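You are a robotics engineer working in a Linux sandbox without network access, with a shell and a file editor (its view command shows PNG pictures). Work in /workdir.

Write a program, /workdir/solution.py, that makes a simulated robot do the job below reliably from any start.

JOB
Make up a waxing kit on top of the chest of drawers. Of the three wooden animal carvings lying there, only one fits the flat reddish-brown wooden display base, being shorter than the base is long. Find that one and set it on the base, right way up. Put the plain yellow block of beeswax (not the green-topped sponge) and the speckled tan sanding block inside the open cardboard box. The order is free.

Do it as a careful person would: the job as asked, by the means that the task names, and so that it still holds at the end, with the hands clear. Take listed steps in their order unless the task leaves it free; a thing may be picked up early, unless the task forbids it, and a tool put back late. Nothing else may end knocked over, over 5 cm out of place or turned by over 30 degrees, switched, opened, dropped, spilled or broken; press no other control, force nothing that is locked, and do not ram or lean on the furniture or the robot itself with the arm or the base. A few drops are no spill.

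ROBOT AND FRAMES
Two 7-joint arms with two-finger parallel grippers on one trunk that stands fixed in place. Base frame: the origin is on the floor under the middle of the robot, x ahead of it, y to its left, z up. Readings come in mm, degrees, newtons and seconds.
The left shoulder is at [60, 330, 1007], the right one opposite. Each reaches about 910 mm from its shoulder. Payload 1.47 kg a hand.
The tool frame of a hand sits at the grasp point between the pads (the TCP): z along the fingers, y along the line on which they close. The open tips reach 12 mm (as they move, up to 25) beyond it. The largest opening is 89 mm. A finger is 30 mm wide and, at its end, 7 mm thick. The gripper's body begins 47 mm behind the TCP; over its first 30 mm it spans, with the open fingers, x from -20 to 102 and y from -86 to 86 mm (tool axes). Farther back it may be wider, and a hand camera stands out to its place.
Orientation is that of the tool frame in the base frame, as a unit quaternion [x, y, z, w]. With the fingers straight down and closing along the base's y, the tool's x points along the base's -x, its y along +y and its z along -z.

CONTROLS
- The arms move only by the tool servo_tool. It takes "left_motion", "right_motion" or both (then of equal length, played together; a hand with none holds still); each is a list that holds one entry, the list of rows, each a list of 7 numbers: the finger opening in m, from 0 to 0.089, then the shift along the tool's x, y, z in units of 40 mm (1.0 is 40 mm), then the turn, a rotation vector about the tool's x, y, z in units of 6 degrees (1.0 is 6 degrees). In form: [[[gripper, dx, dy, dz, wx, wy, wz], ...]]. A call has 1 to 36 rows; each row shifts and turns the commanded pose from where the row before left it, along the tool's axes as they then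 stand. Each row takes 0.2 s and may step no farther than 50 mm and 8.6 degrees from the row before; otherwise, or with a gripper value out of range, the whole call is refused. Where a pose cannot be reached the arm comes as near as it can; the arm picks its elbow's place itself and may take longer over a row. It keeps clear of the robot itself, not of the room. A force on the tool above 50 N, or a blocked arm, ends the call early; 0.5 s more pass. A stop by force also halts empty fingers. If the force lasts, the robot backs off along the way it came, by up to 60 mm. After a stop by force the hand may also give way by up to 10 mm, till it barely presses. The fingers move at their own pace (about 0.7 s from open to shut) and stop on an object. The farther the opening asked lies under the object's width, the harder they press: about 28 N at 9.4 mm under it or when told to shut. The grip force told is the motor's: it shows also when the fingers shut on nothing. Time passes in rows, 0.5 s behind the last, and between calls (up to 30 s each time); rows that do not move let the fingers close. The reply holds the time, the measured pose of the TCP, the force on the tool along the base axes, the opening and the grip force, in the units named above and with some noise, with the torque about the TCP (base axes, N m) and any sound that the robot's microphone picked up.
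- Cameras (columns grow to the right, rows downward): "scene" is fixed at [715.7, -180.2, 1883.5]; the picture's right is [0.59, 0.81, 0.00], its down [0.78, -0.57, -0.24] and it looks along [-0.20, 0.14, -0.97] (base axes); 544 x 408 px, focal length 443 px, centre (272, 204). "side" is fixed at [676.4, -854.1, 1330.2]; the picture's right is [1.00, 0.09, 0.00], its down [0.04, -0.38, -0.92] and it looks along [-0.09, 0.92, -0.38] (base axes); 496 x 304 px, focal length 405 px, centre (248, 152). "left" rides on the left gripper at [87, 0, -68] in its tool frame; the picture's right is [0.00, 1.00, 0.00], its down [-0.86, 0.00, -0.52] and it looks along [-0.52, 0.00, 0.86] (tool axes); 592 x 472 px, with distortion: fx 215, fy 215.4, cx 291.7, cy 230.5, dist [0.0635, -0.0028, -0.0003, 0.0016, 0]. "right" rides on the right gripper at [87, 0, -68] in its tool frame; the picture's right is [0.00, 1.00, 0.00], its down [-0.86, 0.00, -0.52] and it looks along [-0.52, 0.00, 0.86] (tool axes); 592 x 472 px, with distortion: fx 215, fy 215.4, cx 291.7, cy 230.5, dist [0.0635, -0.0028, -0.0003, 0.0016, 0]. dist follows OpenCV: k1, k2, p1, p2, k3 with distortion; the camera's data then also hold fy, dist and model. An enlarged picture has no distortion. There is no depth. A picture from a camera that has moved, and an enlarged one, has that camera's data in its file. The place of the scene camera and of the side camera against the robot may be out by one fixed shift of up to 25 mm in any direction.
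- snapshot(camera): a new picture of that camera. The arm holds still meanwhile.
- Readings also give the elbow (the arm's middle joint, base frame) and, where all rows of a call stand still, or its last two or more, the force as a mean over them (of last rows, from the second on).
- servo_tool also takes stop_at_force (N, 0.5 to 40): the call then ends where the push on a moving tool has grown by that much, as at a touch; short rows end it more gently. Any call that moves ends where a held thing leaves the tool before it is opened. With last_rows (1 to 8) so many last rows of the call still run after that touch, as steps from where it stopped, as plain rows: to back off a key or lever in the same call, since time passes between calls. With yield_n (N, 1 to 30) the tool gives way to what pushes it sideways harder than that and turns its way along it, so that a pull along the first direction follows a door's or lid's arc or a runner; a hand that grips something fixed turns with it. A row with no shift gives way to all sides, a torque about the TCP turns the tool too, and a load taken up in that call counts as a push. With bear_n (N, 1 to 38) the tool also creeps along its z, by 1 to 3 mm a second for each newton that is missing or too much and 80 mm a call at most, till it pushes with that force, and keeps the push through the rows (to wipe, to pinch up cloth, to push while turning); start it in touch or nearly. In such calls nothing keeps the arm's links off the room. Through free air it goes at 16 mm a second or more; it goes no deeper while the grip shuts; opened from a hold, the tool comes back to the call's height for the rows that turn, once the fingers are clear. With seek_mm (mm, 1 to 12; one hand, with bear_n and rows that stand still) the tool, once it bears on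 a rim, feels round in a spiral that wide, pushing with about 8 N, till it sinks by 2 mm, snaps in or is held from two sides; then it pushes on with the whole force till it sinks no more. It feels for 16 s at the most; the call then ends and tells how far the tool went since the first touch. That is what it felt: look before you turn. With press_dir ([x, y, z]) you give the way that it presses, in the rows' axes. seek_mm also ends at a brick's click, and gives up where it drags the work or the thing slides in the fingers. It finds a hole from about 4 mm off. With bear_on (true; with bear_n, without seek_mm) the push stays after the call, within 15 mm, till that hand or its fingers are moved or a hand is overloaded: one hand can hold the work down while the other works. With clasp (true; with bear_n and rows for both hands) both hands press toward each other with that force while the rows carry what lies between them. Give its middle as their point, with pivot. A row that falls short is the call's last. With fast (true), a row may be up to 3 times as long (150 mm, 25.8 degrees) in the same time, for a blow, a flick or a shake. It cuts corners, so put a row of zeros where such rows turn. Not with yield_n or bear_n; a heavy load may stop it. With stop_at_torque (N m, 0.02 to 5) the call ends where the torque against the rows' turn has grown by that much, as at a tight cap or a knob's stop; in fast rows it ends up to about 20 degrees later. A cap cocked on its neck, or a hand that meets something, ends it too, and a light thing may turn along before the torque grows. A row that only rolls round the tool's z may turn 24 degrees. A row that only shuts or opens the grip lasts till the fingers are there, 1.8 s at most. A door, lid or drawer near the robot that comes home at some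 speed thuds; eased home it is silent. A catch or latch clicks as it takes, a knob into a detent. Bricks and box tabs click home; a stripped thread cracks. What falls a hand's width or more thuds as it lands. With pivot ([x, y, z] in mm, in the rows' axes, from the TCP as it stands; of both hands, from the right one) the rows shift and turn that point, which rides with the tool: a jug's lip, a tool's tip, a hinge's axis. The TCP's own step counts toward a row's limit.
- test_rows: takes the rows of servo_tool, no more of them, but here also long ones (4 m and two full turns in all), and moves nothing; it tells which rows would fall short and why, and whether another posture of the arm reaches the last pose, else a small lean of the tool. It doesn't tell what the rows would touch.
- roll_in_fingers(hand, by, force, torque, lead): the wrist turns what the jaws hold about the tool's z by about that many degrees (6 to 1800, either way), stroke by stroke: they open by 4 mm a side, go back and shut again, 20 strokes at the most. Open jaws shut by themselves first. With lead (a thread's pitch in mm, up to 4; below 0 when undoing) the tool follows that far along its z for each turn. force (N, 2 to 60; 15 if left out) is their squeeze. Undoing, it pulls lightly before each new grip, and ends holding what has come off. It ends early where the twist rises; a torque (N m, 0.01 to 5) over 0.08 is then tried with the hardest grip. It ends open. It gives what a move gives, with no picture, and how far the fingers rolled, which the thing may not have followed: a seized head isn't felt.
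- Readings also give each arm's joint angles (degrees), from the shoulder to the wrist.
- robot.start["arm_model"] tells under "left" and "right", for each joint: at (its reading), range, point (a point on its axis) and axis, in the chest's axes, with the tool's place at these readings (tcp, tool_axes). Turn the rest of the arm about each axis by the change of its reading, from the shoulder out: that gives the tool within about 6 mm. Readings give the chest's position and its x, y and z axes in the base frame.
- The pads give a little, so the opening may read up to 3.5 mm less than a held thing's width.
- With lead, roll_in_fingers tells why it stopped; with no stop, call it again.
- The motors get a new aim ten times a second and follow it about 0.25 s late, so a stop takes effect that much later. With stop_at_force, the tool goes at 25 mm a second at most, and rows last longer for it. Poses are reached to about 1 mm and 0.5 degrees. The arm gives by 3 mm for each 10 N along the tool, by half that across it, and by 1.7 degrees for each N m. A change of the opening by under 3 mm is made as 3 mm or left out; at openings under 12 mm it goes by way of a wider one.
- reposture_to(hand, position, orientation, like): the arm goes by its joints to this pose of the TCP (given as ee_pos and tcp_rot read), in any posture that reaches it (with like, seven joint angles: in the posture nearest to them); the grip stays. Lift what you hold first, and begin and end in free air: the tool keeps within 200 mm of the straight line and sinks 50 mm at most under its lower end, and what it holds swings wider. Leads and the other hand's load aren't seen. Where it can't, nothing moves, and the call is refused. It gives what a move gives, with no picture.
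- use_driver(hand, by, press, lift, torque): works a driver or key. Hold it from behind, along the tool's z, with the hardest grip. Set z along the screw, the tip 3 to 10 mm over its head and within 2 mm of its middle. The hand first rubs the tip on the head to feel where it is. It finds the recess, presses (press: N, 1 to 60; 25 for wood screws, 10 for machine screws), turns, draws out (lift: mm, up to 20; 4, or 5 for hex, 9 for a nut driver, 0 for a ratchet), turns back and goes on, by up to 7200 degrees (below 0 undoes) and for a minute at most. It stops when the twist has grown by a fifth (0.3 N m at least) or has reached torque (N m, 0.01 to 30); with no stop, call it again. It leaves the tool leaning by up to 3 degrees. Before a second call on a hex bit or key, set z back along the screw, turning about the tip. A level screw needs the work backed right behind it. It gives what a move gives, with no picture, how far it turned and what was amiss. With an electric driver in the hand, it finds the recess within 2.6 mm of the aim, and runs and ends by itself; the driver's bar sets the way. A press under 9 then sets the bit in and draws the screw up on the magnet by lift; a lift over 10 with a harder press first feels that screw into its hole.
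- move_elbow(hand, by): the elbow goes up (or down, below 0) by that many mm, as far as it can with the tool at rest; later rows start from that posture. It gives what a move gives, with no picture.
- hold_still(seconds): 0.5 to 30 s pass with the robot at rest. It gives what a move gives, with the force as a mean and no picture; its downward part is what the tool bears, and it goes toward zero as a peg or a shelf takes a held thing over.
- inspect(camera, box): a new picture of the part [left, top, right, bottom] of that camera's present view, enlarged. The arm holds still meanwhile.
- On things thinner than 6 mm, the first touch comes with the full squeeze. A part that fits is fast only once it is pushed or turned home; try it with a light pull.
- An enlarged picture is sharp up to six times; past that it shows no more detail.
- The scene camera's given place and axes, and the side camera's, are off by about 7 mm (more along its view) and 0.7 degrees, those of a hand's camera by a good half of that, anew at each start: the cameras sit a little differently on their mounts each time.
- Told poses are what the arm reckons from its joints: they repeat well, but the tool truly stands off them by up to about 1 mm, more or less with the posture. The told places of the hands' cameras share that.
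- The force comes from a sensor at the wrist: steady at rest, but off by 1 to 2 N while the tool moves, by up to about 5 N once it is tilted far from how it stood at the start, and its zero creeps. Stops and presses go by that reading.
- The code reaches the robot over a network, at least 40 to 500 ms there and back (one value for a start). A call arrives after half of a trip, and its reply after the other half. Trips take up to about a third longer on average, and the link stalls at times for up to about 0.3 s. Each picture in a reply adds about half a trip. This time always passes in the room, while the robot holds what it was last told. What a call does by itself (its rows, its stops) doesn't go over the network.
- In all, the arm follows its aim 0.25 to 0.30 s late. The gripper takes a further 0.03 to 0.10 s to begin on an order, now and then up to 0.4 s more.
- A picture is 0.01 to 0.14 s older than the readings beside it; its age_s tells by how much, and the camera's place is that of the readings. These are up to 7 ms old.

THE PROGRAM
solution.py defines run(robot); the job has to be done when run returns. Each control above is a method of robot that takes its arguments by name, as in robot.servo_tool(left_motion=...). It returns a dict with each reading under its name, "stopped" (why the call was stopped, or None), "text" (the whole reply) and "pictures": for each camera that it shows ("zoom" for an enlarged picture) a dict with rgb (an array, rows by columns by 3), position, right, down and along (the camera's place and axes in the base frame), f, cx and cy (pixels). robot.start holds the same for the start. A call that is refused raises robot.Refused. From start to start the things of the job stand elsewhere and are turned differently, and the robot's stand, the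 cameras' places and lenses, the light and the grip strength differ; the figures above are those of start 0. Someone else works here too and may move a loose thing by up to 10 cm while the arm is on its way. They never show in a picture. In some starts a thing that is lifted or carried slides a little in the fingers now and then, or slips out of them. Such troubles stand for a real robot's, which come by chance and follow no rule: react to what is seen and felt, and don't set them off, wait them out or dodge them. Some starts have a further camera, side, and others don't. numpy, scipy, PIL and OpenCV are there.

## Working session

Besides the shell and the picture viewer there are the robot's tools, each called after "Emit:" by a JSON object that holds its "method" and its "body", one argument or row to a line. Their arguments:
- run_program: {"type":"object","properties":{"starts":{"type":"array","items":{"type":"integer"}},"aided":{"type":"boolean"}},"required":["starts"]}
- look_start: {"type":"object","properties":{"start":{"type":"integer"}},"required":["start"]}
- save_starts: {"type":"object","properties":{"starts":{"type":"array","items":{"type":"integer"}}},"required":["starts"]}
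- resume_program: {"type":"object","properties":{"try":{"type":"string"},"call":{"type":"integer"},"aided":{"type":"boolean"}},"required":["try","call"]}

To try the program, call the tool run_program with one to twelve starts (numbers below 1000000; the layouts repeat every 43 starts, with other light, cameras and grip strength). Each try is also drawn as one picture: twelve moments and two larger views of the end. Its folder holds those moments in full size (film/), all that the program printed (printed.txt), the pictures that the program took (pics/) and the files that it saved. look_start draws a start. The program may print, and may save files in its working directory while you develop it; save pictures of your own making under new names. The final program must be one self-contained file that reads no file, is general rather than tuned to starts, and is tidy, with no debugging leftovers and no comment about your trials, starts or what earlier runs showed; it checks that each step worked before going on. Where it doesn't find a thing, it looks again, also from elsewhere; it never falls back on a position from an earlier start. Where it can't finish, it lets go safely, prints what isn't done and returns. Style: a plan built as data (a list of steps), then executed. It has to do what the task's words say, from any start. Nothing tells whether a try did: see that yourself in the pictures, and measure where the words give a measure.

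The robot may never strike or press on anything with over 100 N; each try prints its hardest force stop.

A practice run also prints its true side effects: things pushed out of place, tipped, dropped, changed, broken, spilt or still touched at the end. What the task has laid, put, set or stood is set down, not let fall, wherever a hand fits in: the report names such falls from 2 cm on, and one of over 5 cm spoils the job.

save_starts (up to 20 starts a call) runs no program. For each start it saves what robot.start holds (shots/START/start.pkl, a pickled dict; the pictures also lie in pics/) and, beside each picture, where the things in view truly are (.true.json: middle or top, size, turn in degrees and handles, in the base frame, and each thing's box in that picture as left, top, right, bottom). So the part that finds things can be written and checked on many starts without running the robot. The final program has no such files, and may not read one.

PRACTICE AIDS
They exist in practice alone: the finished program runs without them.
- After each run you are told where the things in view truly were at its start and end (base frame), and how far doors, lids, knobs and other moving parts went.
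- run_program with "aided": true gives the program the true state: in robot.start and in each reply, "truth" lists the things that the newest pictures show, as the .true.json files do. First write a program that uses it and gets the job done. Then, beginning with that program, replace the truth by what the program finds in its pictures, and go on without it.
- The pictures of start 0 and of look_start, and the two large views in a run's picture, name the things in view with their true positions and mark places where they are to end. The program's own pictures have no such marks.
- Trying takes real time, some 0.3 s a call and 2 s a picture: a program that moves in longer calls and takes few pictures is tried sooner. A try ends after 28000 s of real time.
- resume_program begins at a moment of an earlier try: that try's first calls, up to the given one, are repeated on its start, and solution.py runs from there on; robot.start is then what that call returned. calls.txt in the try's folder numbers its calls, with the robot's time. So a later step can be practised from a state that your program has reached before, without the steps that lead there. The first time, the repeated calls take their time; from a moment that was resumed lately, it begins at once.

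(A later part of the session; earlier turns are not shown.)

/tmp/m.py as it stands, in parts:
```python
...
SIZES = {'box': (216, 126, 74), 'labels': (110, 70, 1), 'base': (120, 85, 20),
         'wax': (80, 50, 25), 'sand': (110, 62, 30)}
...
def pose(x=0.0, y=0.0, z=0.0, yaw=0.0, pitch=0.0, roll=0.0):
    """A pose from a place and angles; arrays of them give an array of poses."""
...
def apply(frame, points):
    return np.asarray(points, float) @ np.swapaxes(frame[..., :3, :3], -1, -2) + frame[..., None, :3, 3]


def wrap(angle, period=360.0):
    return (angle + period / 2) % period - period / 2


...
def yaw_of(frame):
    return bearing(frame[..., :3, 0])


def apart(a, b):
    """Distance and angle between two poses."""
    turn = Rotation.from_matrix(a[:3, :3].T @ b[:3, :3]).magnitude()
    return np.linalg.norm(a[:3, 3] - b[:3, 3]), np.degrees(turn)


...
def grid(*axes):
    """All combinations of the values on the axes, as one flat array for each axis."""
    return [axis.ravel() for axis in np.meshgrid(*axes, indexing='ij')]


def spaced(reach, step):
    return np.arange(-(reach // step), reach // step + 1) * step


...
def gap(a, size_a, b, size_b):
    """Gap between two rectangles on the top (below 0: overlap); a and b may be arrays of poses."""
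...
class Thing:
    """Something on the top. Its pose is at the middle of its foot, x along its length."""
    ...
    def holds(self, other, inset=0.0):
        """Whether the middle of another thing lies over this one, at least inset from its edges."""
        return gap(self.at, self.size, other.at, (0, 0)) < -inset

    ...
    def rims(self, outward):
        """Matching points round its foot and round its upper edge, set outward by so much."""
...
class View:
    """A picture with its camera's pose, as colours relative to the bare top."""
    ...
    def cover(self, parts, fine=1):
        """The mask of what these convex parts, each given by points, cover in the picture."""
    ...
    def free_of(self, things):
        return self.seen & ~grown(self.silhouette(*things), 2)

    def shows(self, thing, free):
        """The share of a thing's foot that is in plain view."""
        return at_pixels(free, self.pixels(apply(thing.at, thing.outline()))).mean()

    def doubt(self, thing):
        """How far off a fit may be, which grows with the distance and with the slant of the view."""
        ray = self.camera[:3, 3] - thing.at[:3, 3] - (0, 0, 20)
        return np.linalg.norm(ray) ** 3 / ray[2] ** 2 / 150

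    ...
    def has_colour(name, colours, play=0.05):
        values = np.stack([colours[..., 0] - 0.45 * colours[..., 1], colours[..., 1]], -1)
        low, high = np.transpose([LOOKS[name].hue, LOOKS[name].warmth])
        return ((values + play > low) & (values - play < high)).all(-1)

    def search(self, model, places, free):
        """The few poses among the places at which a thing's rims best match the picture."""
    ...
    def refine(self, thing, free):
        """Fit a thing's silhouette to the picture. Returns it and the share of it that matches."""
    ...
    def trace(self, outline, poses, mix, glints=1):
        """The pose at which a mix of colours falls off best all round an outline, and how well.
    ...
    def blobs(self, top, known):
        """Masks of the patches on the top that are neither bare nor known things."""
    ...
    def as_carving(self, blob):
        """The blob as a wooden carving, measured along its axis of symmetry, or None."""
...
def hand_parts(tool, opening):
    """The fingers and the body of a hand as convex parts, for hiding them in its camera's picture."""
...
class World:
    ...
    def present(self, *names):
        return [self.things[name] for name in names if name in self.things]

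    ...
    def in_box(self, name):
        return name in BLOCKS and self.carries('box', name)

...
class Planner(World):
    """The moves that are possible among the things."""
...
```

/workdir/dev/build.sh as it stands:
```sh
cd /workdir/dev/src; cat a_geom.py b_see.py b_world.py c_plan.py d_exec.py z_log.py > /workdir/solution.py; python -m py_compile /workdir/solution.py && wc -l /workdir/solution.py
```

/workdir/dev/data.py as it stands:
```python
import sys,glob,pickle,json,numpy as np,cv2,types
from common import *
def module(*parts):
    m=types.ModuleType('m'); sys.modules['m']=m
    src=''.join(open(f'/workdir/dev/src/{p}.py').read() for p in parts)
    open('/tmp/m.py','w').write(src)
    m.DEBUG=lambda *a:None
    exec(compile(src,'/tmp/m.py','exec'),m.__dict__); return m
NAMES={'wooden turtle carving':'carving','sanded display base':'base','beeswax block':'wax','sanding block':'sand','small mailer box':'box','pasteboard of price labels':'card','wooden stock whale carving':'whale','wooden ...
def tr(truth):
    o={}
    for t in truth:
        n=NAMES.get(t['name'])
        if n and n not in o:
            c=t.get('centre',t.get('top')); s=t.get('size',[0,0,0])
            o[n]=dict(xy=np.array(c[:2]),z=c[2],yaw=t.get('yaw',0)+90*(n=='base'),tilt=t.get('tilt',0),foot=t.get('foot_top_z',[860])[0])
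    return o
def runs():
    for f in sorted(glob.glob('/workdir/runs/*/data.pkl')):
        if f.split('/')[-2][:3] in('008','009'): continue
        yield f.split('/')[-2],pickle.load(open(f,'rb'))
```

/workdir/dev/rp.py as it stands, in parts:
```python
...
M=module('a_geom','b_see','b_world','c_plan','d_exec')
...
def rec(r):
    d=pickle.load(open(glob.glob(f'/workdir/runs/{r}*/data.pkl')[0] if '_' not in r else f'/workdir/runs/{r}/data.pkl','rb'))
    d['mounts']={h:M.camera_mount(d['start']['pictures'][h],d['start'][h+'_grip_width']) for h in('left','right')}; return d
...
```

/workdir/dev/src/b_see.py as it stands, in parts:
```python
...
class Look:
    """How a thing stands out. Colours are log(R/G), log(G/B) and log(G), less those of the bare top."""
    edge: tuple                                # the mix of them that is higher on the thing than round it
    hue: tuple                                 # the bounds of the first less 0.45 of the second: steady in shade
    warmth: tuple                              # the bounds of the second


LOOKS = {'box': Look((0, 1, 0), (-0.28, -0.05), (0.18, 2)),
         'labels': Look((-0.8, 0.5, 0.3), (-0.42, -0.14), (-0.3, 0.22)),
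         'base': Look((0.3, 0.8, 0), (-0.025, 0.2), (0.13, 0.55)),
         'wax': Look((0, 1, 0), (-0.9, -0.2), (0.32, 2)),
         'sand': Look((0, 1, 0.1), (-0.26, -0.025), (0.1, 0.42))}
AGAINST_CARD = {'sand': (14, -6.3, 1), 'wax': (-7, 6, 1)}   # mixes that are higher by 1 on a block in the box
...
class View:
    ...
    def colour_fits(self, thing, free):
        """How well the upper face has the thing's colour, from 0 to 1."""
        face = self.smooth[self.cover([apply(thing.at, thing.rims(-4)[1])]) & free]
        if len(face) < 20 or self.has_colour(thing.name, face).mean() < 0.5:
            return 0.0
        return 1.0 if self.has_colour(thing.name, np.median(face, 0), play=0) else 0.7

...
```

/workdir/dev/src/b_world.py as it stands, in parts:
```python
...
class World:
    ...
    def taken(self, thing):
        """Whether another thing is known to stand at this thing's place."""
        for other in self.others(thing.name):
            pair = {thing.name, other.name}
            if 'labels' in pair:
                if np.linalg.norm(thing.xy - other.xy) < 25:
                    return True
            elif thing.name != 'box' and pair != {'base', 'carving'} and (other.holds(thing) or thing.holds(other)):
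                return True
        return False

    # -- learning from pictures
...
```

```bash
cd /workdir/dev; cat > t_conf2.py <<'E'
from rp import *
import multiprocessing as mp, os
def feat(v,f,free):
    face=v.smooth[v.cover([M.apply(f.at,f.rims(-4)[1])])&free]
    return v.has_colour('sand',face).mean(), v.has_colour('sand',face,0).mean(), *np.percentile(face[:,1],(10,50)), np.ptp(np.percentile(face[:,1],(10,90)))/np.percentile(face[:,1],90), np.median(face[:,0]-.45*face[:,1])
def one(r):
    d=rec(r); out=[]
    for i,e in enumerate(d['data']):
        if 'before' not in e or 'labels' not in e['before'] or e.get('load'): continue
        W=M.Planner(M.Thing(**e['top']),{k:M.Thing(**{a:b for a,b in v.items() if a in M.Thing.__dataclass_fields__}) for k,v in e['before'].items()})
        L=W['labels']
        v=M.View(e['pic'],e['at']@d['mounts'][e['hand']],M.hand_parts(e['at'],e['width']))
        free=v.free_of(W.present('box'))
        for S in W.present('sand'):
            if not W.in_box('sand') and v.doubt(S)<7 and v.shows(S,free)>.6:
                f,s=v.refine(S,free)
                if s>.6: out.append(('true',s,*feat(v,f,free),r,i))
        if any(M.gap(L.at,L.size,t.at,t.size)<0 for t in W.present('sand','wax','carving')): continue
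        if v.doubt(L)>7 or v.shows(L,free)<0.5: continue
        pl=L.xy+np.transpose(M.grid(M.spaced(40,5),M.spaced(40,5)))
        l,w,h=M.SIZES['sand']
        for k,size in enumerate([(l,w,h),(l,h,w),(w,h,l)]):
            for g in v.search(M.Thing('sand',M.pose(),size),pl,free):
                f,s=v.refine(g,free)
                if s>0.5 and L.holds(f): out.append(('card',s,*feat(v,f,free),r,i))
    return out
rs=sorted(os.path.basename(os.path.dirname(p)) for p in glob.glob('/workdir/runs/0[12]*/data.pkl') if p.split('/')[3]>='013')
with mp.Pool(2) as p: A=[x for o in p.imap(one,rs) for x in o]
for n in('true','card'):
    B=np.array([a[1:8] for a in A if a[0]==n]); print(n,len(B),'score share share0 w10 w50 spread hue'); print(np.percentile(B,(0,1,5,50,95,99,100),axis=0).round(2))
for a in sorted((a for a in A if a[0]=='card' and a[1]>.7),key=lambda a:-a[1]): print(np.round(a[1:8],2),*a[8:])
E
time python t_conf2.py
```

```text
true 247 score share share0 w10 w50 spread hue
[[ 0.6   0.99  0.54  0.09  0.11  0.1  -0.26]
 [ 0.72  0.99  0.84  0.11  0.13  0.12 -0.23]
 [ 0.77  1.    0.96  0.12  0.16  0.15 -0.17]
 [ 0.94  1.    1.    0.17  0.22  0.25 -0.11]
 [ 1.    1.    1.    0.25  0.27  0.44 -0.08]
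 [ 1.    1.    1.    0.26  0.29  0.52 -0.05]
 [ 1.    1.    1.    0.28  0.31  0.62 -0.03]]
card 122 score share share0 w10 w50 spread hue
[[ 0.5   0.5   0.   -0.17  0.05  0.98 -0.27]
 [ 0.5   0.5   0.   -0.16  0.05  1.04 -0.27]
 [ 0.51  0.51  0.01 -0.13  0.05  1.17 -0.27]
 [ 0.6   0.65  0.19 -0.08  0.11  1.31 -0.25]
 [ 0.86  0.76  0.35 -0.05  0.17  1.87 -0.22]
 [ 0.97  0.78  0.38 -0.01  0.18  2.11 -0.2 ]
 [ 1.    0.87  0.39  0.01  0.2   2.25 -0.2 ]]
[ 1.    0.57  0.15 -0.11  0.1   1.38 -0.24] 021_start38 19
[ 0.98  0.57  0.12 -0.11  0.1   1.41 -0.24] 021_start38 9
[ 0.92  0.57  0.07 -0.12  0.1   1.45 -0.25] 021_start38 9
[ 0.92  0.57  0.09 -0.11  0.1   1.43 -0.25] 021_start38 19
[ 0.9   0.73  0.25 -0.07  0.17  1.28 -0.25] 021_start40 9
[ 0.88  0.71  0.26 -0.06  0.13  1.25 -0.24] 021_start42 6
[ 0.86  0.75  0.26 -0.06  0.17  1.19 -0.25] 014_start12 24
[ 0.86  0.75  0.25 -0.06  0.17  1.19 -0.25] 014_start12 25
[ 0.85  0.69  0.17 -0.09  0.16  1.31 -0.25] 017_start21 17
[ 0.85  0.73  0.25 -0.08  0.16  1.28 -0.25] 021_start40 13
[ 0.83  0.74  0.28 -0.05  0.14  1.22 -0.24] 017_start22 67
[ 0.83  0.71  0.37 -0.07  0.13  1.33 -0.23] 018_start22 46
[ 0.82  0.66  0.15 -0.06  0.1   1.28 -0.25] 017_start22 67
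[ 0.82  0.6   0.14 -0.06  0.11  1.26 -0.25] 018_start22 46
[ 0.81  0.76  0.28 -0.05  0.14  1.18 -0.24] 018_start23 25
[ 0.81  0.7   0.22 -0.05  0.11  1.25 -0.24] 014_start11 6
[ 0.8   0.76  0.23 -0.05  0.16  1.19 -0.25] 020_start33 12
[ 0.78  0.75  0.28 -0.06  0.13  1.19 -0.24] 018_start23 29
[ 0.77  0.59  0.09 -0.11  0.11  1.39 -0.25] 021_start38 19
[ 0.76  0.62  0.22 -0.08  0.11  1.35 -0.23] 021_start42 6
[ 0.76  0.75  0.29 -0.05  0.13  1.18 -0.24] 018_start23 20
[ 0.76  0.75  0.28 -0.06  0.13  1.2  -0.24] 018_start23 21
[ 0.76  0.75  0.27 -0.06  0.13  1.22 -0.24] 018_start23 28
[ 0.76  0.76  0.39 -0.07  0.15  1.3  -0.23] 020_start36 49
[ 0.75  0.59  0.13 -0.1   0.12  1.36 -0.25] 021_start38 9
[ 0.75  0.64  0.21 -0.05  0.1   1.24 -0.24] 017_start22 67
[ 0.75  0.78  0.22 -0.06  0.15  1.25 -0.24] 020_start35 28
[ 0.74  0.73  0.21 -0.05  0.13  1.22 -0.25] 021_start42 6
[ 0.74  0.71  0.34 -0.05  0.11  1.23 -0.22] 021_start42 6
[ 0.73  0.6   0.22 -0.1   0.11  1.36 -0.25] 019_start27 19
[ 0.73  0.64  0.22 -0.05  0.11  1.23 -0.24] 018_start22 46
[ 0.72  0.61  0.22 -0.08  0.11  1.27 -0.21] 014_start12 16
[ 0.72  0.72  0.2  -0.08  0.1   1.28 -0.24] 020_start35 28
[ 0.72  0.69  0.18 -0.06  0.14  1.22 -0.24] 021_start40 9
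[ 0.72  0.69  0.17 -0.06  0.14  1.22 -0.24] 021_start40 13
[ 0.71  0.75  0.3  -0.05  0.13  1.17 -0.24] 018_start23 15
real	0m36.722s
user	1m9.833s
sys	0m1.300s
```

```bash
cd /workdir/dev; python - <<'E'
def edit(p,*pairs):
    s=open('src/'+p).read()
    for a,b in pairs:
        assert s.count(a)==1,(p,a)
        s=s.replace(a,b)
    open('src/'+p,'w').write(s)
edit('b_see.py',
("""    warmth: tuple                              # the bounds of the second
""","""    warmth: tuple                              # the bounds of the second
    share: float = 0.5                         # how much of its upper face lies within these bounds
"""),
("(-0.26, -0.025), (0.1, 0.42))}","(-0.26, -0.025), (0.1, 0.42), share=0.85)}"),
("self.has_colour(thing.name, face).mean() < 0.5:","self.has_colour(thing.name, face).mean() < LOOKS[thing.name].share:"))
edit('b_world.py',
('''        """Whether another thing is known to stand at this thing's place."""
        for other in self.others(thing.name):
            pair = {thing.name, other.name}
            if 'labels' in pair:
                if np.linalg.norm(thing.xy - other.xy) < 25:
                    return True
            elif thing.name != 'box' and pair != {'base', 'carving'} and (other.holds(thing) or thing.holds(other)):
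                return True
        return False
''','''        """Whether another thing is known to stand at this thing's place. Anything may lie on the labels."""
        others = self.others(thing.name, 'labels')
        if thing.name == 'labels':
            return any(np.linalg.norm(thing.xy - other.xy) < 25 for other in others)
        return thing.name != 'box' and any(other.holds(thing) or thing.holds(other) for other in others
                                           if {thing.name, other.name} != {'base', 'carving'})
'''))
E
sh build.sh; cat t_survey.py | head -40
```

```text
1581 /workdir/solution.py
from rp import *
for f in sorted(glob.glob('/workdir/runs/01[2-9]_start*/data.pkl')+glob.glob('/workdir/runs/0[2-9]?_start*/data.pkl')):
    r=f.split('/')[-2]; d=rec(r); _,W,_=state(d,3)
    if W is None: continue
    T=[t for e in d['data'][:3] for t in e['truth'] or () if 'turtle carving' in t['name']][0]
    W.things.pop('carving',None); out=[]
    for i in range(3):
        v=state(d,i)[2]
        out+=[(i,round(np.linalg.norm(t.xy-T['centre'][:2])),round(M.wrap(M.yaw_of(t.at)-T['yaw']))) for t,s in W.fits_of_carving(v,'carving',True)]
    print(r,out)
```

Emit:
{"method": "run_program", "body": {
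  "starts": [217,1187,103,572],
  "aided": true
}}

```text
start 217: the program ran to its end; ended at 609 s after 335 calls; force stops 0; side effects: none; picture: runs/023_start217/film.png
truly, at the start (base frame, mm): wooden turtle carving middle [565.0, 30.0, 872.0], turned -105.0 degrees; sanded display base middle [730.0, 115.0, 870.0], turned 0.0 degrees; beeswax block middle [559.0, -241.0, 872.0], turned 126.0 degrees; small mailer box top [850.0, -325.0, 863.0], turned 24.0 degrees; sanding block middle [666.0, -211.0, 875.0], turned 87.0 degrees; dolphin price label middle [572.0, -150.0, 861.0], turned -90.0 degrees; turtle price label middle [572.0, -100.0, 861.0], turned -90.0 degrees; pasteboard of price labels middle [588.0, -125.0, 861.0], turned 0.0 degrees; shark price label middle [604.0, -150.0, 861.0], turned -90.0 degrees; whale price label middle [604.0, -100.0, 861.0], turned -90.0 degrees
truly, at the end (base frame, mm): wooden turtle carving middle [732.0, 118.0, 892.0], turned -86.0 degrees; sanded display base middle [730.0, 115.0, 870.0], turned 0.0 degrees; beeswax block middle [904.0, -307.0, 876.0], turned -24.0 degrees; small mailer box top [849.0, -325.0, 863.0], turned 23.0 degrees; sanding block middle [813.0, -343.0, 879.0], turned -17.0 degrees
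truly, parts that move: small mailer box back long flap turns from 0 (shut) to 110 (open) degrees: 100 at the start, 100 to 101.3 on the way, 100.9 at the end; small mailer box first short flap turns from 0 (shut) to 110 (open) degrees: 98 at the start, 98 to 98.1 on the way, 98.1 at the end; small mailer box front long flap turns from 0 (shut) to 110 (open) degrees: 104 at the start, 104 to 104.4 on the way, 104.4 at the end; top chest drawer slides from 0 (shut) to 393 (open) mm: 0 at the start, 0 to 0 on the way, 0 at the end; second chest drawer slides from 0 (shut) to 393 (open) mm: 0 at the start, 0 to 0 on the way, 0 at the end; small mailer box second short flap turns from 0 (shut) to 110 (open) degrees: 102 at the start, 102 to 102.1 on the way, 102.1 at the end
Trying to set the carving that fits on the display base: the short carving slipped out of the fingers.
Trying to put the sanding block in the box: the sanding block is not to be seen where it was.
Trying to put the sanding block in the box: the beeswax is not where it was.
Trying to put the sanding block in the box: the beeswax slipped out of the fingers.
Trying to put the sanding block in the box: the beeswax slipped out of the fingers.
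Trying to put the sanding block in the box: the beeswax slipped out of the fingers.
Trying to put the sanding block in the box: the sanding block slipped out of the fingers.
The waxing kit is made up.

start 1187: the program ran to its end; ended at 432 s after 249 calls; force stops 0; side effects: none; picture: runs/023_start1187/film.png
truly, at the start (base frame, mm): wooden turtle carving middle [565.0, 78.0, 872.0], turned -69.0 degrees; sanded display base middle [798.0, 215.0, 870.0], turned -84.0 degrees; beeswax block middle [748.0, -213.0, 872.0], turned -139.0 degrees; small mailer box top [846.0, -53.0, 863.0], turned 174.0 degrees; sanding block middle [631.0, -313.0, 875.0], turned -57.0 degrees; dolphin price label middle [572.0, -66.0, 861.0], turned -90.0 degrees; turtle price label middle [572.0, -16.0, 861.0], turned -90.0 degrees; pasteboard of price labels middle [588.0, -41.0, 861.0], turned 0.0 degrees; shark price label middle [604.0, -66.0, 861.0], turned -90.0 degrees; whale price label middle [604.0, -16.0, 861.0], turned -90.0 degrees; small mailer box second short flap middle [730.0, -41.0, 968.0], turned to 102.0 degrees (shut 0.0, open 110.0)
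truly, at the end (base frame, mm): wooden turtle carving middle [798.0, 215.0, 892.0], turned 6.0 degrees; sanded display base middle [798.0, 215.0, 870.0], turned -84.0 degrees; beeswax block middle [903.0, -62.0, 876.0], turned -139.0 degrees; small mailer box top [846.0, -59.0, 863.0], turned 174.0 degrees; sanding block middle [808.0, -53.0, 879.0], turned 34.0 degrees
truly, parts that move: small mailer box second short flap turns from 0 (shut) to 110 (open) degrees: 102 at the start, 100.6 to 102 on the way, 100.9 at the end; small mailer box front long flap turns from 0 (shut) to 110 (open) degrees: 104 at the start, 104 to 104.1 on the way, 104.1 at the end; small mailer box back long flap turns from 0 (shut) to 110 (open) degrees: 100 at the start, 100 to 100.1 on the way, 100.1 at the end; small mailer box first short flap turns from 0 (shut) to 110 (open) degrees: 98 at the start, 98 to 98.6 on the way, 98.6 at the end; top chest drawer slides from 0 (shut) to 393 (open) mm: 0 at the start, 0 to 0 on the way, 0 at the end
Trying to set the carving that fits on the display base: the short carving is not where it was.
Trying to put the sanding block in the box: the beeswax slipped out of the fingers.
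Trying to put the sanding block in the box: the beeswax slipped out of the fingers.
Trying to put the beeswax in the box: the beeswax slipped out of the fingers.
Trying to put the beeswax in the box: the beeswax slipped out of the fingers.
The waxing kit is made up.

start 103: the program ran to its end; ended at 296 s after 145 calls; force stops 0; side effects: none; picture: runs/023_start103/film.png
truly, at the start (base frame, mm): wooden turtle carving middle [629.0, 251.0, 872.0], turned -101.0 degrees; sanded display base middle [813.0, 231.0, 870.0], turned 156.0 degrees; beeswax block middle [574.0, -233.0, 872.0], turned 145.0 degrees; small mailer box top [869.0, 19.0, 863.0], turned -131.0 degrees; sanding block middle [558.0, -365.0, 875.0], turned 169.0 degrees; turtle price label middle [572.0, 47.0, 861.0], turned -90.0 degrees; dolphin price label middle [572.0, -3.0, 861.0], turned -90.0 degrees; pasteboard of price labels middle [588.0, 22.0, 861.0], turned 0.0 degrees; whale price label middle [604.0, 47.0, 861.0], turned -90.0 degrees
truly, at the end (base frame, mm): wooden turtle carving middle [812.0, 231.0, 892.0], turned 54.0 degrees; sanded display base middle [813.0, 231.0, 870.0], turned 156.0 degrees; beeswax block middle [910.0, 58.0, 876.0], turned -177.0 degrees; small mailer box top [868.0, 19.0, 863.0], turned -131.0 degrees; sanding block middle [842.0, -14.0, 879.0], turned -171.0 degrees
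truly, parts that move: small mailer box front long flap turns from 0 (shut) to 110 (open) degrees: 104 at the start, 89 to 104 on the way, 100.9 at the end; small mailer box second short flap turns from 0 (shut) to 110 (open) degrees: 102 at the start, 102 to 102.1 on the way, 102.1 at the end; small mailer box back long flap turns from 0 (shut) to 110 (open) degrees: 100 at the start, 100 to 101.1 on the way, 101.1 at the end; small mailer box first short flap turns from 0 (shut) to 110 (open) degrees: 98 at the start, 98 to 99.1 on the way, 99.1 at the end; top chest drawer slides from 0 (shut) to 393 (open) mm: 0 at the start, 0 to 0 on the way, 0 at the end
Trying to set the carving that fits on the display base: the short carving is not where it was.
The waxing kit is made up.

start 572: the program ran to its end; ended at 295 s after 167 calls; force stops 0; side effects: none; picture: runs/023_start572/film.png
truly, at the start (base frame, mm): wooden turtle carving middle [588.0, 123.0, 872.0], turned -153.0 degrees; sanded display base middle [745.0, 137.0, 870.0], turned 57.0 degrees; beeswax block middle [574.0, -236.0, 872.0], turned 41.0 degrees; small mailer box top [819.0, -85.0, 863.0], turned -22.0 degrees; sanding block middle [751.0, -368.0, 875.0], turned 80.0 degrees; turtle price label middle [572.0, -53.0, 861.0], turned -90.0 degrees; small mailer box first short flap middle [713.0, -42.0, 969.0], turned to 98.0 degrees (shut 0.0, open 110.0); whale price label middle [604.0, -53.0, 861.0], turned -90.0 degrees; pasteboard of price labels middle [588.0, -78.0, 861.0], turned 0.0 degrees; dolphin price label middle [572.0, -103.0, 861.0], turned -90.0 degrees
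truly, at the end (base frame, mm): wooden turtle carving middle [748.0, 136.0, 892.0], turned 146.0 degrees; sanded display base middle [745.0, 137.0, 870.0], turned 57.0 degrees; beeswax block middle [872.0, -106.0, 876.0], turned 24.0 degrees; small mailer box top [815.0, -87.0, 863.0], turned -23.0 degrees; sanding block middle [780.0, -71.0, 879.0], turned 17.0 degrees
truly, parts that move: small mailer box first short flap turns from 0 (shut) to 110 (open) degrees: 98 at the start, 98 to 101.3 on the way, 101.1 at the end; small mailer box back long flap turns from 0 (shut) to 110 (open) degrees: 100 at the start, 100 to 100.8 on the way, 100.8 at the end; small mailer box front long flap turns from 0 (shut) to 110 (open) degrees: 104 at the start, 104 to 104.1 on the way, 104.1 at the end; small mailer box second short flap turns from 0 (shut) to 110 (open) degrees: 102 at the start, 102 to 102 on the way, 102 at the end; top chest drawer slides from 0 (shut) to 393 (open) mm: 0 at the start, 0 to 0 on the way, 0 at the end
The waxing kit is made up.
```

```bash
cd /workdir; grep -E "BIG|further|refused" runs/023_start*/debug.txt | cut -c1-170; sed -n '/== put the sanding/,$p' runs/023_start103/debug.txt | grep -v observe | cut -c1-130; cd dev; python - <<'E'
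from rp import *
d=rec('023_start103')
for i,e in enumerate(d['data']):
    for t in e['truth'] or ():
        if 'front long' in t['name']: print(i,{k:v for k,v in t.items() if k not in('box','name','size')})
E
```

```text
runs/023_start1187/debug.txt:   83   view 10 ['carving 10.5 53.8 BIG', 'base 1.8 -0.3'] 0.9s {'carving': (804, 224, 60), 'base': (799, 216, 6)}
runs/023_start1187/debug.txt:  420   view 46 ['carving 8.9 53.9 BIG', 'base 1.8 -0.3'] 0.9s {'base': (800, 216, 6), 'carving': (803, 222, 60)}
runs/023_start1187/debug.txt:  428   view 47 ['wax 1.6 7.9 BIG', 'box 1.6 -0.1', 'sand 4.1 -0.1', 'box 1.6 -0.1'] 1.1s {'box': (848, -59, 174), 'sand': (812, -52, 34), 'w
   96 == put the sanding block in the box
   99 swing left [ 830.   37. 1084.] [1.1 0.2] None
  100   view 11 ['box 1.1 -0.6', 'box 1.1 -0.6'] 1.1s {'box': (869, 20, 48)}
  104 swing left [ 330.  300. 1230.] [0.5 0.1] None
  107 swing right [ 531. -243. 1085.] [0.4 0.4] None
  108   view 12 ['wax 1.6 0.8'] 0.1s {'wax': (572, -233, 146)}
  110 swing right [ 513. -362. 1084.] [0.6 0.1] None
  111   view 13 ['sand 1.2 -0.2'] 0.1s {'sand': (558, -366, 169)}
  111 loading [701. -52.] 57 15 []
  119 move right [ 744.    3. 1038.] [2.4 0.4] 31.5 None
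  120   view 14 ['box 2.2 0.2', 'box 2.2 0.2'] 1.1s {'box': (868, 17, 49)}
  126 move right [775.  24. 995.] [1.4 0.3] 31.5 None
  127 grip 0 3.2
  136 move right [626. -57. 996.] [2.2 0.3] 3.2 None
  137 move right [608. -57. 995.] [1.1 0.1] 3.2 None
  138 grip 27.2 26.9
  140 move right [ 579.  -88. 1037.] [1.5 0. ] 26.9 None
  142 move right [ 578.  -88. 1085.] [0.4 0. ] 26.9 None
  143 grip 88.8 88.8
  146 swing right [ 659.  -69. 1085.] [0.5 0.2] None
  147   view 15 ['box 1.3 -0.2', 'box 1.3 -0.2'] 1.2s {'box': (712, -58, 56)}
  154 move right [ 559. -366.  954.] [1.5 0.6] 80.0 None
  155   view 16 ['sand 1.9 -0.6'] 0.1s {'sand': (559, -366, 168)}
  159 move right [ 574. -370.  896.] [1.2 0.3] 80.0 None
  161 grip 0 62.1
  163 move right [ 558. -366.  955.] [0.9 0.1] 62.1 None
  167 move right [ 710.  -71. 1065.] [0.4 0.5] 62.1 None
  168   view 17 ['box 2.4 -0.2', 'box 2.4 -0.2'] 0.7s {'box': (713, -59, 56)}
  171 move right [ 711.  -72. 1040.] [0.6 0.1] 62.1 None
  176 move right [704. -88. 948.] [0.8 0.4] 62.1 None
  178 move right [704. -89. 909.] [1.2 0.2] 62.1 None
  181 move right [704. -88. 900.] [3.2 0.3] 62.1 stopped in row 8 (right hand): the force on the tool changed by as much as was as
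  181 lowered [ 0.3 -0.2  0.2]
  182 grip 69.1 68.8
  186 move right [710. -72. 995.] [0.9 0.3] 68.8 None
  188 move right [ 711.  -71. 1085.] [0.6 0.2] 68.8 None
  189 grip 88.8 88.8
  190 swing right [ 671.  -76. 1085.] [0.6 0.4] None
  192   view 18 ['box 1.7 0.1', 'sand 1.5 0.1', 'box 1.7 0.1'] 1.1s {'sand': (689, -93, 16), 'box': (713, -58, 56)}
  192 == put the beeswax in the box
  194 swing right [ 671.  -76. 1085.] [0.5 0.3] None
  196   view 19 ['box 1.5 0.1', 'box 1.5 0.1'] 1.2s {'box': (712, -58, 56)}
  200 swing right [ 529. -241. 1085.] [0.7 0.2] None
  201   view 20 ['wax 1.5 0.9'] 0.1s {'wax': (573, -234, 146)}
  206 move right [ 560. -226.  950.] [0.9 0.3] 68.1 None
  208   view 21 ['wax 1.2 0.3'] 0.1s {'wax': (574, -234, 145)}
  212 move right [ 579. -238.  894.] [0.2 0.3] 68.1 None
  213 grip 0 49.9
  215 move right [ 562. -225.  950.] [0.7 0.2] 49.9 None
  219 move right [ 744.  -19. 1061.] [0.3 0.4] 49.9 None
  221   view 22 ['box 2.4 -0.0', 'box 2.4 -0.0'] 0.4s {'box': (713, -58, 56)}
  223 move right [ 745.  -19. 1036.] [0.4 0.5] 49.9 None
  228 move right [755. -12. 941.] [0.5 0.2] 49.9 None
  230 move right [755. -13. 907.] [0.5 0.2] 49.9 None
  233 move right [755. -13. 897.] [3.3 0.5] 49.9 None
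  233 lowered [ 0.3 -0.5  0.2]
  235 grip 57 57.3
  238 move right [745. -19. 988.] [3.4 0.1] 57.3 None
  239 move right [ 746.  -19. 1085.] [0.5 0.1] 57.3 None
  241 grip 88.8 88.3
  243 swing right [ 672.  -76. 1086.] [0.7 0.2] None
  244   view 23 ['wax 3.5 1.0', 'box 1.5 0.0', 'box 1.5 0.0'] 1.1s {'wax': (745, -15, 11), 'box': (713, -58, 56)}
  244 == slide the box back to its place
  247 swing right [ 671.  -75. 1085.] [0.6 0.2] None
  248   view 24 ['box 1.5 0.0', 'box 1.5 0.0'] 1.1s {'box': (712, -58, 56)}
  253 move right [ 590.  -93. 1036.] [1.1 0.4] 31.5 None
  254   view 25 ['box 1.4 0.5', 'box 1.4 0.5'] 1.3s {'box': (710, -59, 56)}
  260 move right [618. -62. 995.] [1.4 0.2] 31.5 None
  261 grip 0 3.2
  269 move right [762.  25. 994.] [0.6 0.2] 3.2 None
  271 move right [774.  25. 994.] [1.3 0.3] 3.2 None
  272 grip 27.2 26.9
  274 move right [ 7.410e+02 -1.000e+00  1.035e+03] [1.4 0.1] 26.9 None
  275 move right [ 7.400e+02 -1.000e+00  1.086e+03] [1.1 0. ] 26.9 None
  276 grip 88.8 88.8
  279 swing right [ 820.   -2. 1085.] [0.5 0.1] None
  280   view 26 ['box 1.2 0.4', 'box 1.2 0.4'] 1.0s {'box': (868, 18, 49)}
  280 == look the work over
  284 swing right [ 330. -300. 1230.] [0.5 0.2] None
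  286 swing left [ 770.  238. 1085.] [0.5 0.3] None
  288   view 27 ['carving 5.0 4.2', 'base 1.8 0.3'] 0.9s {'base': (815, 232, 66), 'carving': (814, 236, 58)}
  291 swing left [ 825.   34. 1085.] [0.7 0.5] None
  292   view 28 ['wax 3.9 -4.0', 'box 1.2 0.0', 'sand 0.4 0.0', 'box 1.2 0.0'] 1.0s {'box': (867, 20, 49), 'sand': (842, -14, 9), 
  292 == bring the hands clear
  296 swing left [ 330.  300. 1230.] [0.6 0.5] None
0 {'centre': [814.0, 67.0, 973.0], 'handles': [[810.0, 71.0, 996.0]], 'moves': 'turns', 'axis': [-0.66, -0.75, 0.0], 'pivot': [820.0, 62.0, 942.0], 'now': 104.0, 'shut_open': [0.0, 110.0]}
1 {'centre': [814.0, 67.0, 973.0], 'handles': [[810.0, 71.0, 996.0]], 'moves': 'turns', 'axis': [-0.66, -0.75, 0.0], 'pivot': [820.0, 62.0, 942.0], 'now': 104.0, 'shut_open': [0.0, 110.0]}
2 {'centre': [814.0, 67.0, 973.0], 'handles': [[810.0, 71.0, 996.0]], 'moves': 'turns', 'axis': [-0.66, -0.75, 0.0], 'pivot': [820.0, 62.0, 942.0], 'now': 104.0, 'shut_open': [0.0, 110.0]}
3 {'centre': [814.0, 67.0, 973.0], 'handles': [[810.0, 71.0, 996.0]], 'moves': 'turns', 'axis': [-0.66, -0.75, 0.0], 'pivot': [820.0, 62.0, 942.0], 'now': 104.0, 'shut_open': [0.0, 110.0]}
4 {'centre': [814.0, 67.0, 973.0], 'handles': [[810.0, 71.0, 996.0]], 'moves': 'turns', 'axis': [-0.66, -0.75, 0.0], 'pivot': [820.0, 62.0, 942.0], 'now': 104.0, 'shut_open': [0.0, 110.0]}
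5 {'centre': [814.0, 67.0, 973.0], 'handles': [[810.0, 71.0, 996.0]], 'moves': 'turns', 'axis': [-0.66, -0.75, 0.0], 'pivot': [820.0, 62.0, 942.0], 'now': 104.0, 'shut_open': [0.0, 110.0]}
6 {'centre': [814.0, 67.0, 973.0], 'handles': [[810.0, 71.0, 996.0]], 'moves': 'turns', 'axis': [-0.66, -0.75, 0.0], 'pivot': [820.0, 62.0, 942.0], 'now': 104.0, 'shut_open': [0.0, 110.0]}
7 {'centre': [814.0, 67.0, 973.0], 'handles': [[810.0, 71.0, 996.0]], 'moves': 'turns', 'axis': [-0.66, -0.75, 0.0], 'pivot': [820.0, 62.0, 942.0], 'now': 104.0, 'shut_open': [0.0, 110.0]}
8 {'centre': [814.0, 67.0, 973.0], 'handles': [[810.0, 71.0, 996.0]], 'moves': 'turns', 'axis': [-0.66, -0.75, 0.0], 'pivot': [820.0, 62.0, 942.0], 'now': 104.0, 'shut_open': [0.0, 110.0]}
9 {'centre': [814.0, 67.0, 973.0], 'handles': [[810.0, 71.0, 996.0]], 'moves': 'turns', 'axis': [-0.66, -0.75, 0.0], 'pivot': [820.0, 62.0, 942.0], 'now': 104.0, 'shut_open': [0.0, 110.0]}
10 {'centre': [814.0, 67.0, 973.0], 'handles': [[810.0, 71.0, 996.0]], 'moves': 'turns', 'axis': [-0.66, -0.75, 0.0], 'pivot': [820.0, 62.0, 942.0], 'now': 104.0, 'shut_open': [0.0, 110.0]}
11 {'centre': [814.0, 67.0, 973.0], 'handles': [[810.0, 71.0, 996.0]], 'moves': 'turns', 'axis': [-0.66, -0.75, 0.0], 'pivot': [820.0, 62.0, 942.0], 'now': 104.0, 'shut_open': [0.0, 110.0]}
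12 {'centre': [814.0, 67.0, 973.0], 'handles': [[810.0, 71.0, 996.0]], 'moves': 'turns', 'axis': [-0.66, -0.75, 0.0], 'pivot': [820.0, 62.0, 942.0], 'now': 104.0, 'shut_open': [0.0, 110.0]}
14 {'centre': [814.0, 67.0, 973.0], 'handles': [[810.0, 71.0, 996.0]], 'moves': 'turns', 'axis': [-0.66, -0.75, 0.0], 'pivot': [820.0, 62.0, 942.0], 'now': 104.0, 'shut_open': [0.0, 110.0]}
15 {'centre': [652.0, -17.0, 973.0], 'handles': [[647.0, -14.0, 996.0]], 'moves': 'turns', 'axis': [-0.56, -0.83, 0.0], 'pivot': [657.0, -21.0, 942.0], 'now': 102.8, 'shut_open': [0.0, 110.0]}
16 {'centre': [652.0, -17.0, 973.0], 'handles': [[647.0, -14.0, 996.0]], 'moves': 'turns', 'axis': [-0.56, -0.83, 0.0], 'pivot': [657.0, -21.0, 942.0], 'now': 102.8, 'shut_open': [0.0, 110.0]}
17 {'centre': [652.0, -17.0, 973.0], 'handles': [[647.0, -14.0, 996.0]], 'moves': 'turns', 'axis': [-0.56, -0.83, 0.0], 'pivot': [657.0, -21.0, 942.0], 'now': 102.8, 'shut_open': [0.0, 110.0]}
18 {'centre': [652.0, -17.0, 973.0], 'handles': [[647.0, -14.0, 996.0]], 'moves': 'turns', 'axis': [-0.56, -0.83, 0.0], 'pivot': [658.0, -21.0, 942.0], 'now': 102.8, 'shut_open': [0.0, 110.0]}
19 {'centre': [652.0, -17.0, 973.0], 'handles': [[647.0, -14.0, 996.0]], 'moves': 'turns', 'axis': [-0.56, -0.83, 0.0], 'pivot': [658.0, -21.0, 942.0], 'now': 102.8, 'shut_open': [0.0, 110.0]}
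20 {'centre': [652.0, -17.0, 973.0], 'handles': [[647.0, -14.0, 996.0]], 'moves': 'turns', 'axis': [-0.56, -0.83, 0.0], 'pivot': [658.0, -21.0, 942.0], 'now': 102.8, 'shut_open': [0.0, 110.0]}
21 {'centre': [652.0, -17.0, 973.0], 'handles': [[647.0, -14.0, 996.0]], 'moves': 'turns', 'axis': [-0.56, -0.83, 0.0], 'pivot': [658.0, -21.0, 942.0], 'now': 102.8, 'shut_open': [0.0, 110.0]}
22 {'centre': [652.0, -17.0, 973.0], 'handles': [[647.0, -14.0, 996.0]], 'moves': 'turns', 'axis': [-0.56, -0.83, 0.0], 'pivot': [658.0, -21.0, 942.0], 'now': 102.8, 'shut_open': [0.0, 110.0]}
23 {'centre': [652.0, -17.0, 973.0], 'handles': [[647.0, -14.0, 996.0]], 'moves': 'turns', 'axis': [-0.56, -0.83, 0.0], 'pivot': [658.0, -21.0, 942.0], 'now': 102.9, 'shut_open': [0.0, 110.0]}
24 {'centre': [652.0, -17.0, 973.0], 'handles': [[647.0, -14.0, 996.0]], 'moves': 'turns', 'axis': [-0.56, -0.83, 0.0], 'pivot': [658.0, -21.0, 942.0], 'now': 102.9, 'shut_open': [0.0, 110.0]}
25 {'centre': [652.0, -17.0, 973.0], 'handles': [[647.0, -14.0, 996.0]], 'moves': 'turns', 'axis': [-0.56, -0.83, 0.0], 'pivot': [658.0, -21.0, 942.0], 'now': 102.9, 'shut_open': [0.0, 110.0]}
26 {'centre': [814.0, 65.0, 973.0], 'handles': [[811.0, 68.0, 996.0]], 'moves': 'turns', 'axis': [-0.65, -0.76, 0.0], 'pivot': [818.0, 61.0, 942.0], 'now': 100.9, 'shut_open': [0.0, 110.0]}
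27 {'centre': [814.0, 65.0, 973.0], 'handles': [[811.0, 68.0, 996.0]], 'moves': 'turns', 'axis': [-0.65, -0.76, 0.0], 'pivot': [818.0, 61.0, 942.0], 'now': 100.9, 'shut_open': [0.0, 110.0]}
28 {'centre': [814.0, 65.0, 973.0], 'handles': [[811.0, 68.0, 996.0]], 'moves': 'turns', 'axis': [-0.65, -0.76, 0.0], 'pivot': [818.0, 61.0, 942.0], 'now': 100.9, 'shut_open': [0.0, 110.0]}
```

View /workdir/runs/022_start1187/film.png

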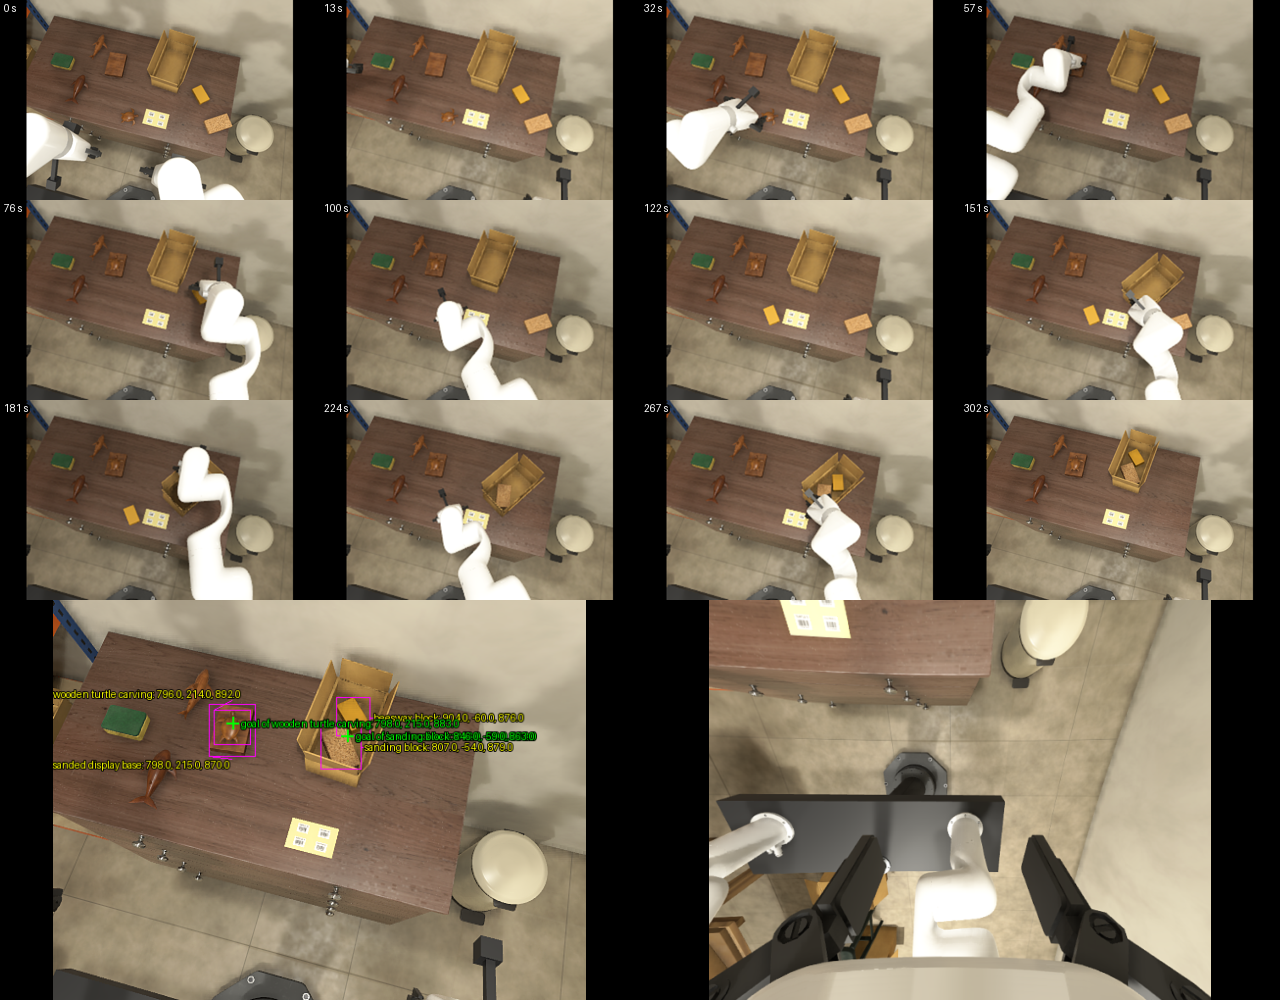

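```bash
cd /workdir/dev; cat > t_trace3.py <<'E'
from rp import *
import multiprocessing as mp, os
def one(r):
    d=rec(r); out=[]
    for i,e in enumerate(d['data']):
        if 'before' not in e or 'carving' not in e.get('sought',()) or 'carving' not in e['before'] or e.get('load'): continue
        T=[t for t in e['truth'] or () if 'turtle carving' in t['name']]
        if not T: continue
        T=T[0]
        W=M.Planner(M.Thing(**e['top']),{k:M.Thing(**{a:b for a,b in v.items() if a in M.Thing.__dataclass_fields__}) for k,v in e['before'].items()})
        v=M.View(e['pic'],e['at']@d['mounts'][e['hand']],M.hand_parts(e['at'],e['width'])); k=W['carving']
        if T['centre'][2]<880 and k.at[2,3]<870:
            b=[v.as_carving(b) for b in v.blobs(W.top,W.present('box','base','wax','sand'))]
            if any(c and np.allclose((*c.size,c.waist),(*k.size,k.waist),atol=16) for c in b): continue
        def s(at,reach,step,turns):
            x,y,yaw=M.grid(M.spaced(reach,step),M.spaced(reach,step),turns); return v.trace(k.shape,at@M.pose(x,y,0,yaw),M.AGAINST_WOOD,glints=4)
        fine=np.r_[M.spaced(18,2),180+M.spaced(18,2)]
        g=s(s(k.at,108,6,M.spaced(180,12))[0],18,1.5,fine); l=s(k.at,18,1.5,fine)
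        err=lambda at:'%3.0f %4.0f'%(np.linalg.norm(at[:2,3]-T['centre'][:2]),M.wrap(M.yaw_of(at)-T['yaw']))
        out.append(f"{r}:{i} z{T['centre'][2]:.0f} known {err(k.at)} | global {g[1]:.2f} {err(g[0])} | local {l[1]:.2f} {err(l[0])}"+(' <<' if max(M.apart(g[0],l[0]))>4 else ''))
    return out
rs=sorted(os.path.basename(os.path.dirname(p)) for p in glob.glob('/workdir/runs/0[12]*/data.pkl') if p.split('/')[3]>='017')
with mp.Pool(2) as p: A=[x for o in p.imap(one,rs) for x in o]
print(len(A), 'lowest global', sorted(a.split('global ')[1][:4] for a in A)[:12]); print('\n'.join(a for a in A if '<<' in a))
E
python t_trace3.py; python rp.py 023_start1187:10 023_start1187:46
```

```text
105 lowest global ['0.57', '0.61', '0.64', '0.65', '0.67', '0.70', '0.70', '0.71', '0.71', '0.72', '0.72', '0.72']
017_start22:53 z872 known  19   88 | global 0.91   7   92 | local 0.78   6  -90 <<
017_start22:87 z872 known  18   86 | global 0.96   7   91 | local 0.93   5   98 <<
017_start22:96 z872 known  20  117 | global 0.98   6   93 | local 0.89   7   99 <<
019_start24:45 z892 known   3   31 | global 0.67   4   -7 | local 0.61   5   33 <<
020_start36:5 z872 known  70    5 | global 0.57   4   -5 | local 0.21  62 -175 <<
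023_start103:10 z892 known   2    0 | global 0.72   6   -4 | local 0.70   5    4 <<
023_start1187:10 z892 known   2   -1 | global 0.65  10   53 | local 0.67   5    3 <<
023_start217:10 z892 known   2   -4 | global 0.74   2   -6 | local 0.73   2    2 <<
023_start1187:10 base shows 1.00 score 1.00 colour 1.0 [ 0.12  0.19 -0.02] (np.float64(0.830857295694248), np.float64(0.35368153058712337))
023_start1187:10 ('carving', 'carving', 'base') {'base', 'box', 'carving'}
023_start1187:46 base shows 1.00 score 1.00 colour 1.0 [ 0.12  0.19 -0.01] (np.float64(0.23532204331520148), np.float64(0.035469754613324356))
023_start1187:46 base shows 1.00 score 1.00 colour 1.0 [ 0.12  0.19 -0.01] (np.float64(0.23532204331520148), np.float64(0.035469754613324356))
023_start1187:46 ('base', 'base', 'carving') {'base', 'box', 'carving'}
```

View /workdir/view/g.png

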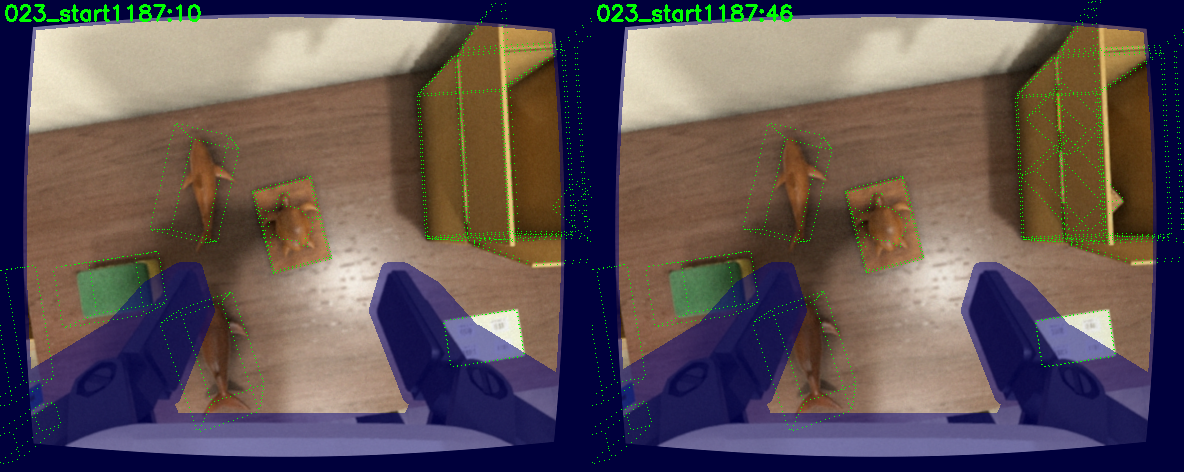

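```bash
cd /workdir/dev; cat > t_trace4.py <<'E'
from rp import *
import multiprocessing as mp, os
def one(r):
    d=rec(r); out=[]
    for i,e in enumerate(d['data']):
        if 'before' not in e or not {'base','carving'}<=set(e['before']) or not {'base','carving'}&set(e['sought']) or e.get('load'): continue
        T=[t for t in e['truth'] or () if 'turtle carving' in t['name']]
        W=M.Planner(M.Thing(**e['top']),{k:M.Thing(**{a:b for a,b in v.items() if a in M.Thing.__dataclass_fields__}) for k,v in e['before'].items()})
        v=M.View(e['pic'],e['at']@d['mounts'][e['hand']],M.hand_parts(e['at'],e['width'])); k=W['carving']; b=W['base']
        if v.doubt(b)>2.6: continue
        def s(at,reach,step,turns):
            x,y,yaw=M.grid(M.spaced(reach,step),M.spaced(reach,step),turns); return v.trace(k.shape,at@M.pose(x,y,0,yaw),M.AGAINST_WOOD,glints=4)
        fine=np.r_[M.spaced(18,2),180+M.spaced(18,2)]
        if T and T[0]['centre'][2]>885: out.append(('on',s(k.at,18,1.5,fine)[1]))
        elif not T or np.linalg.norm(b.xy-T[0]['centre'][:2])>110:
            out+=[('empty',s(b.at@M.pose(z=20,yaw=a),18,1.5,fine)[1]) for a in(0,90)]
            out.append(('emptyglobal',s(s(b.at@M.pose(z=20),54,6,M.spaced(180,12))[0],18,1.5,fine)[1]))
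    return out
rs=sorted(os.path.basename(os.path.dirname(p)) for p in glob.glob('/workdir/runs/0[12]*/data.pkl') if p.split('/')[3]>='018')
with mp.Pool(2) as p: A=[x for o in p.imap(one,rs) for x in o]
for n in('on','empty','emptyglobal'): B=[a[1] for a in A if a[0]==n]; print(n,len(B),np.percentile(B,(0,5,50,95,100)).round(2))
E
python t_trace4.py
```

```text
on 50 [0.61 0.65 0.77 0.88 0.9 ]
empty 100 [0.18 0.28 0.33 0.41 0.44]
emptyglobal 50 [0.35 0.38 0.41 0.48 0.54]
```

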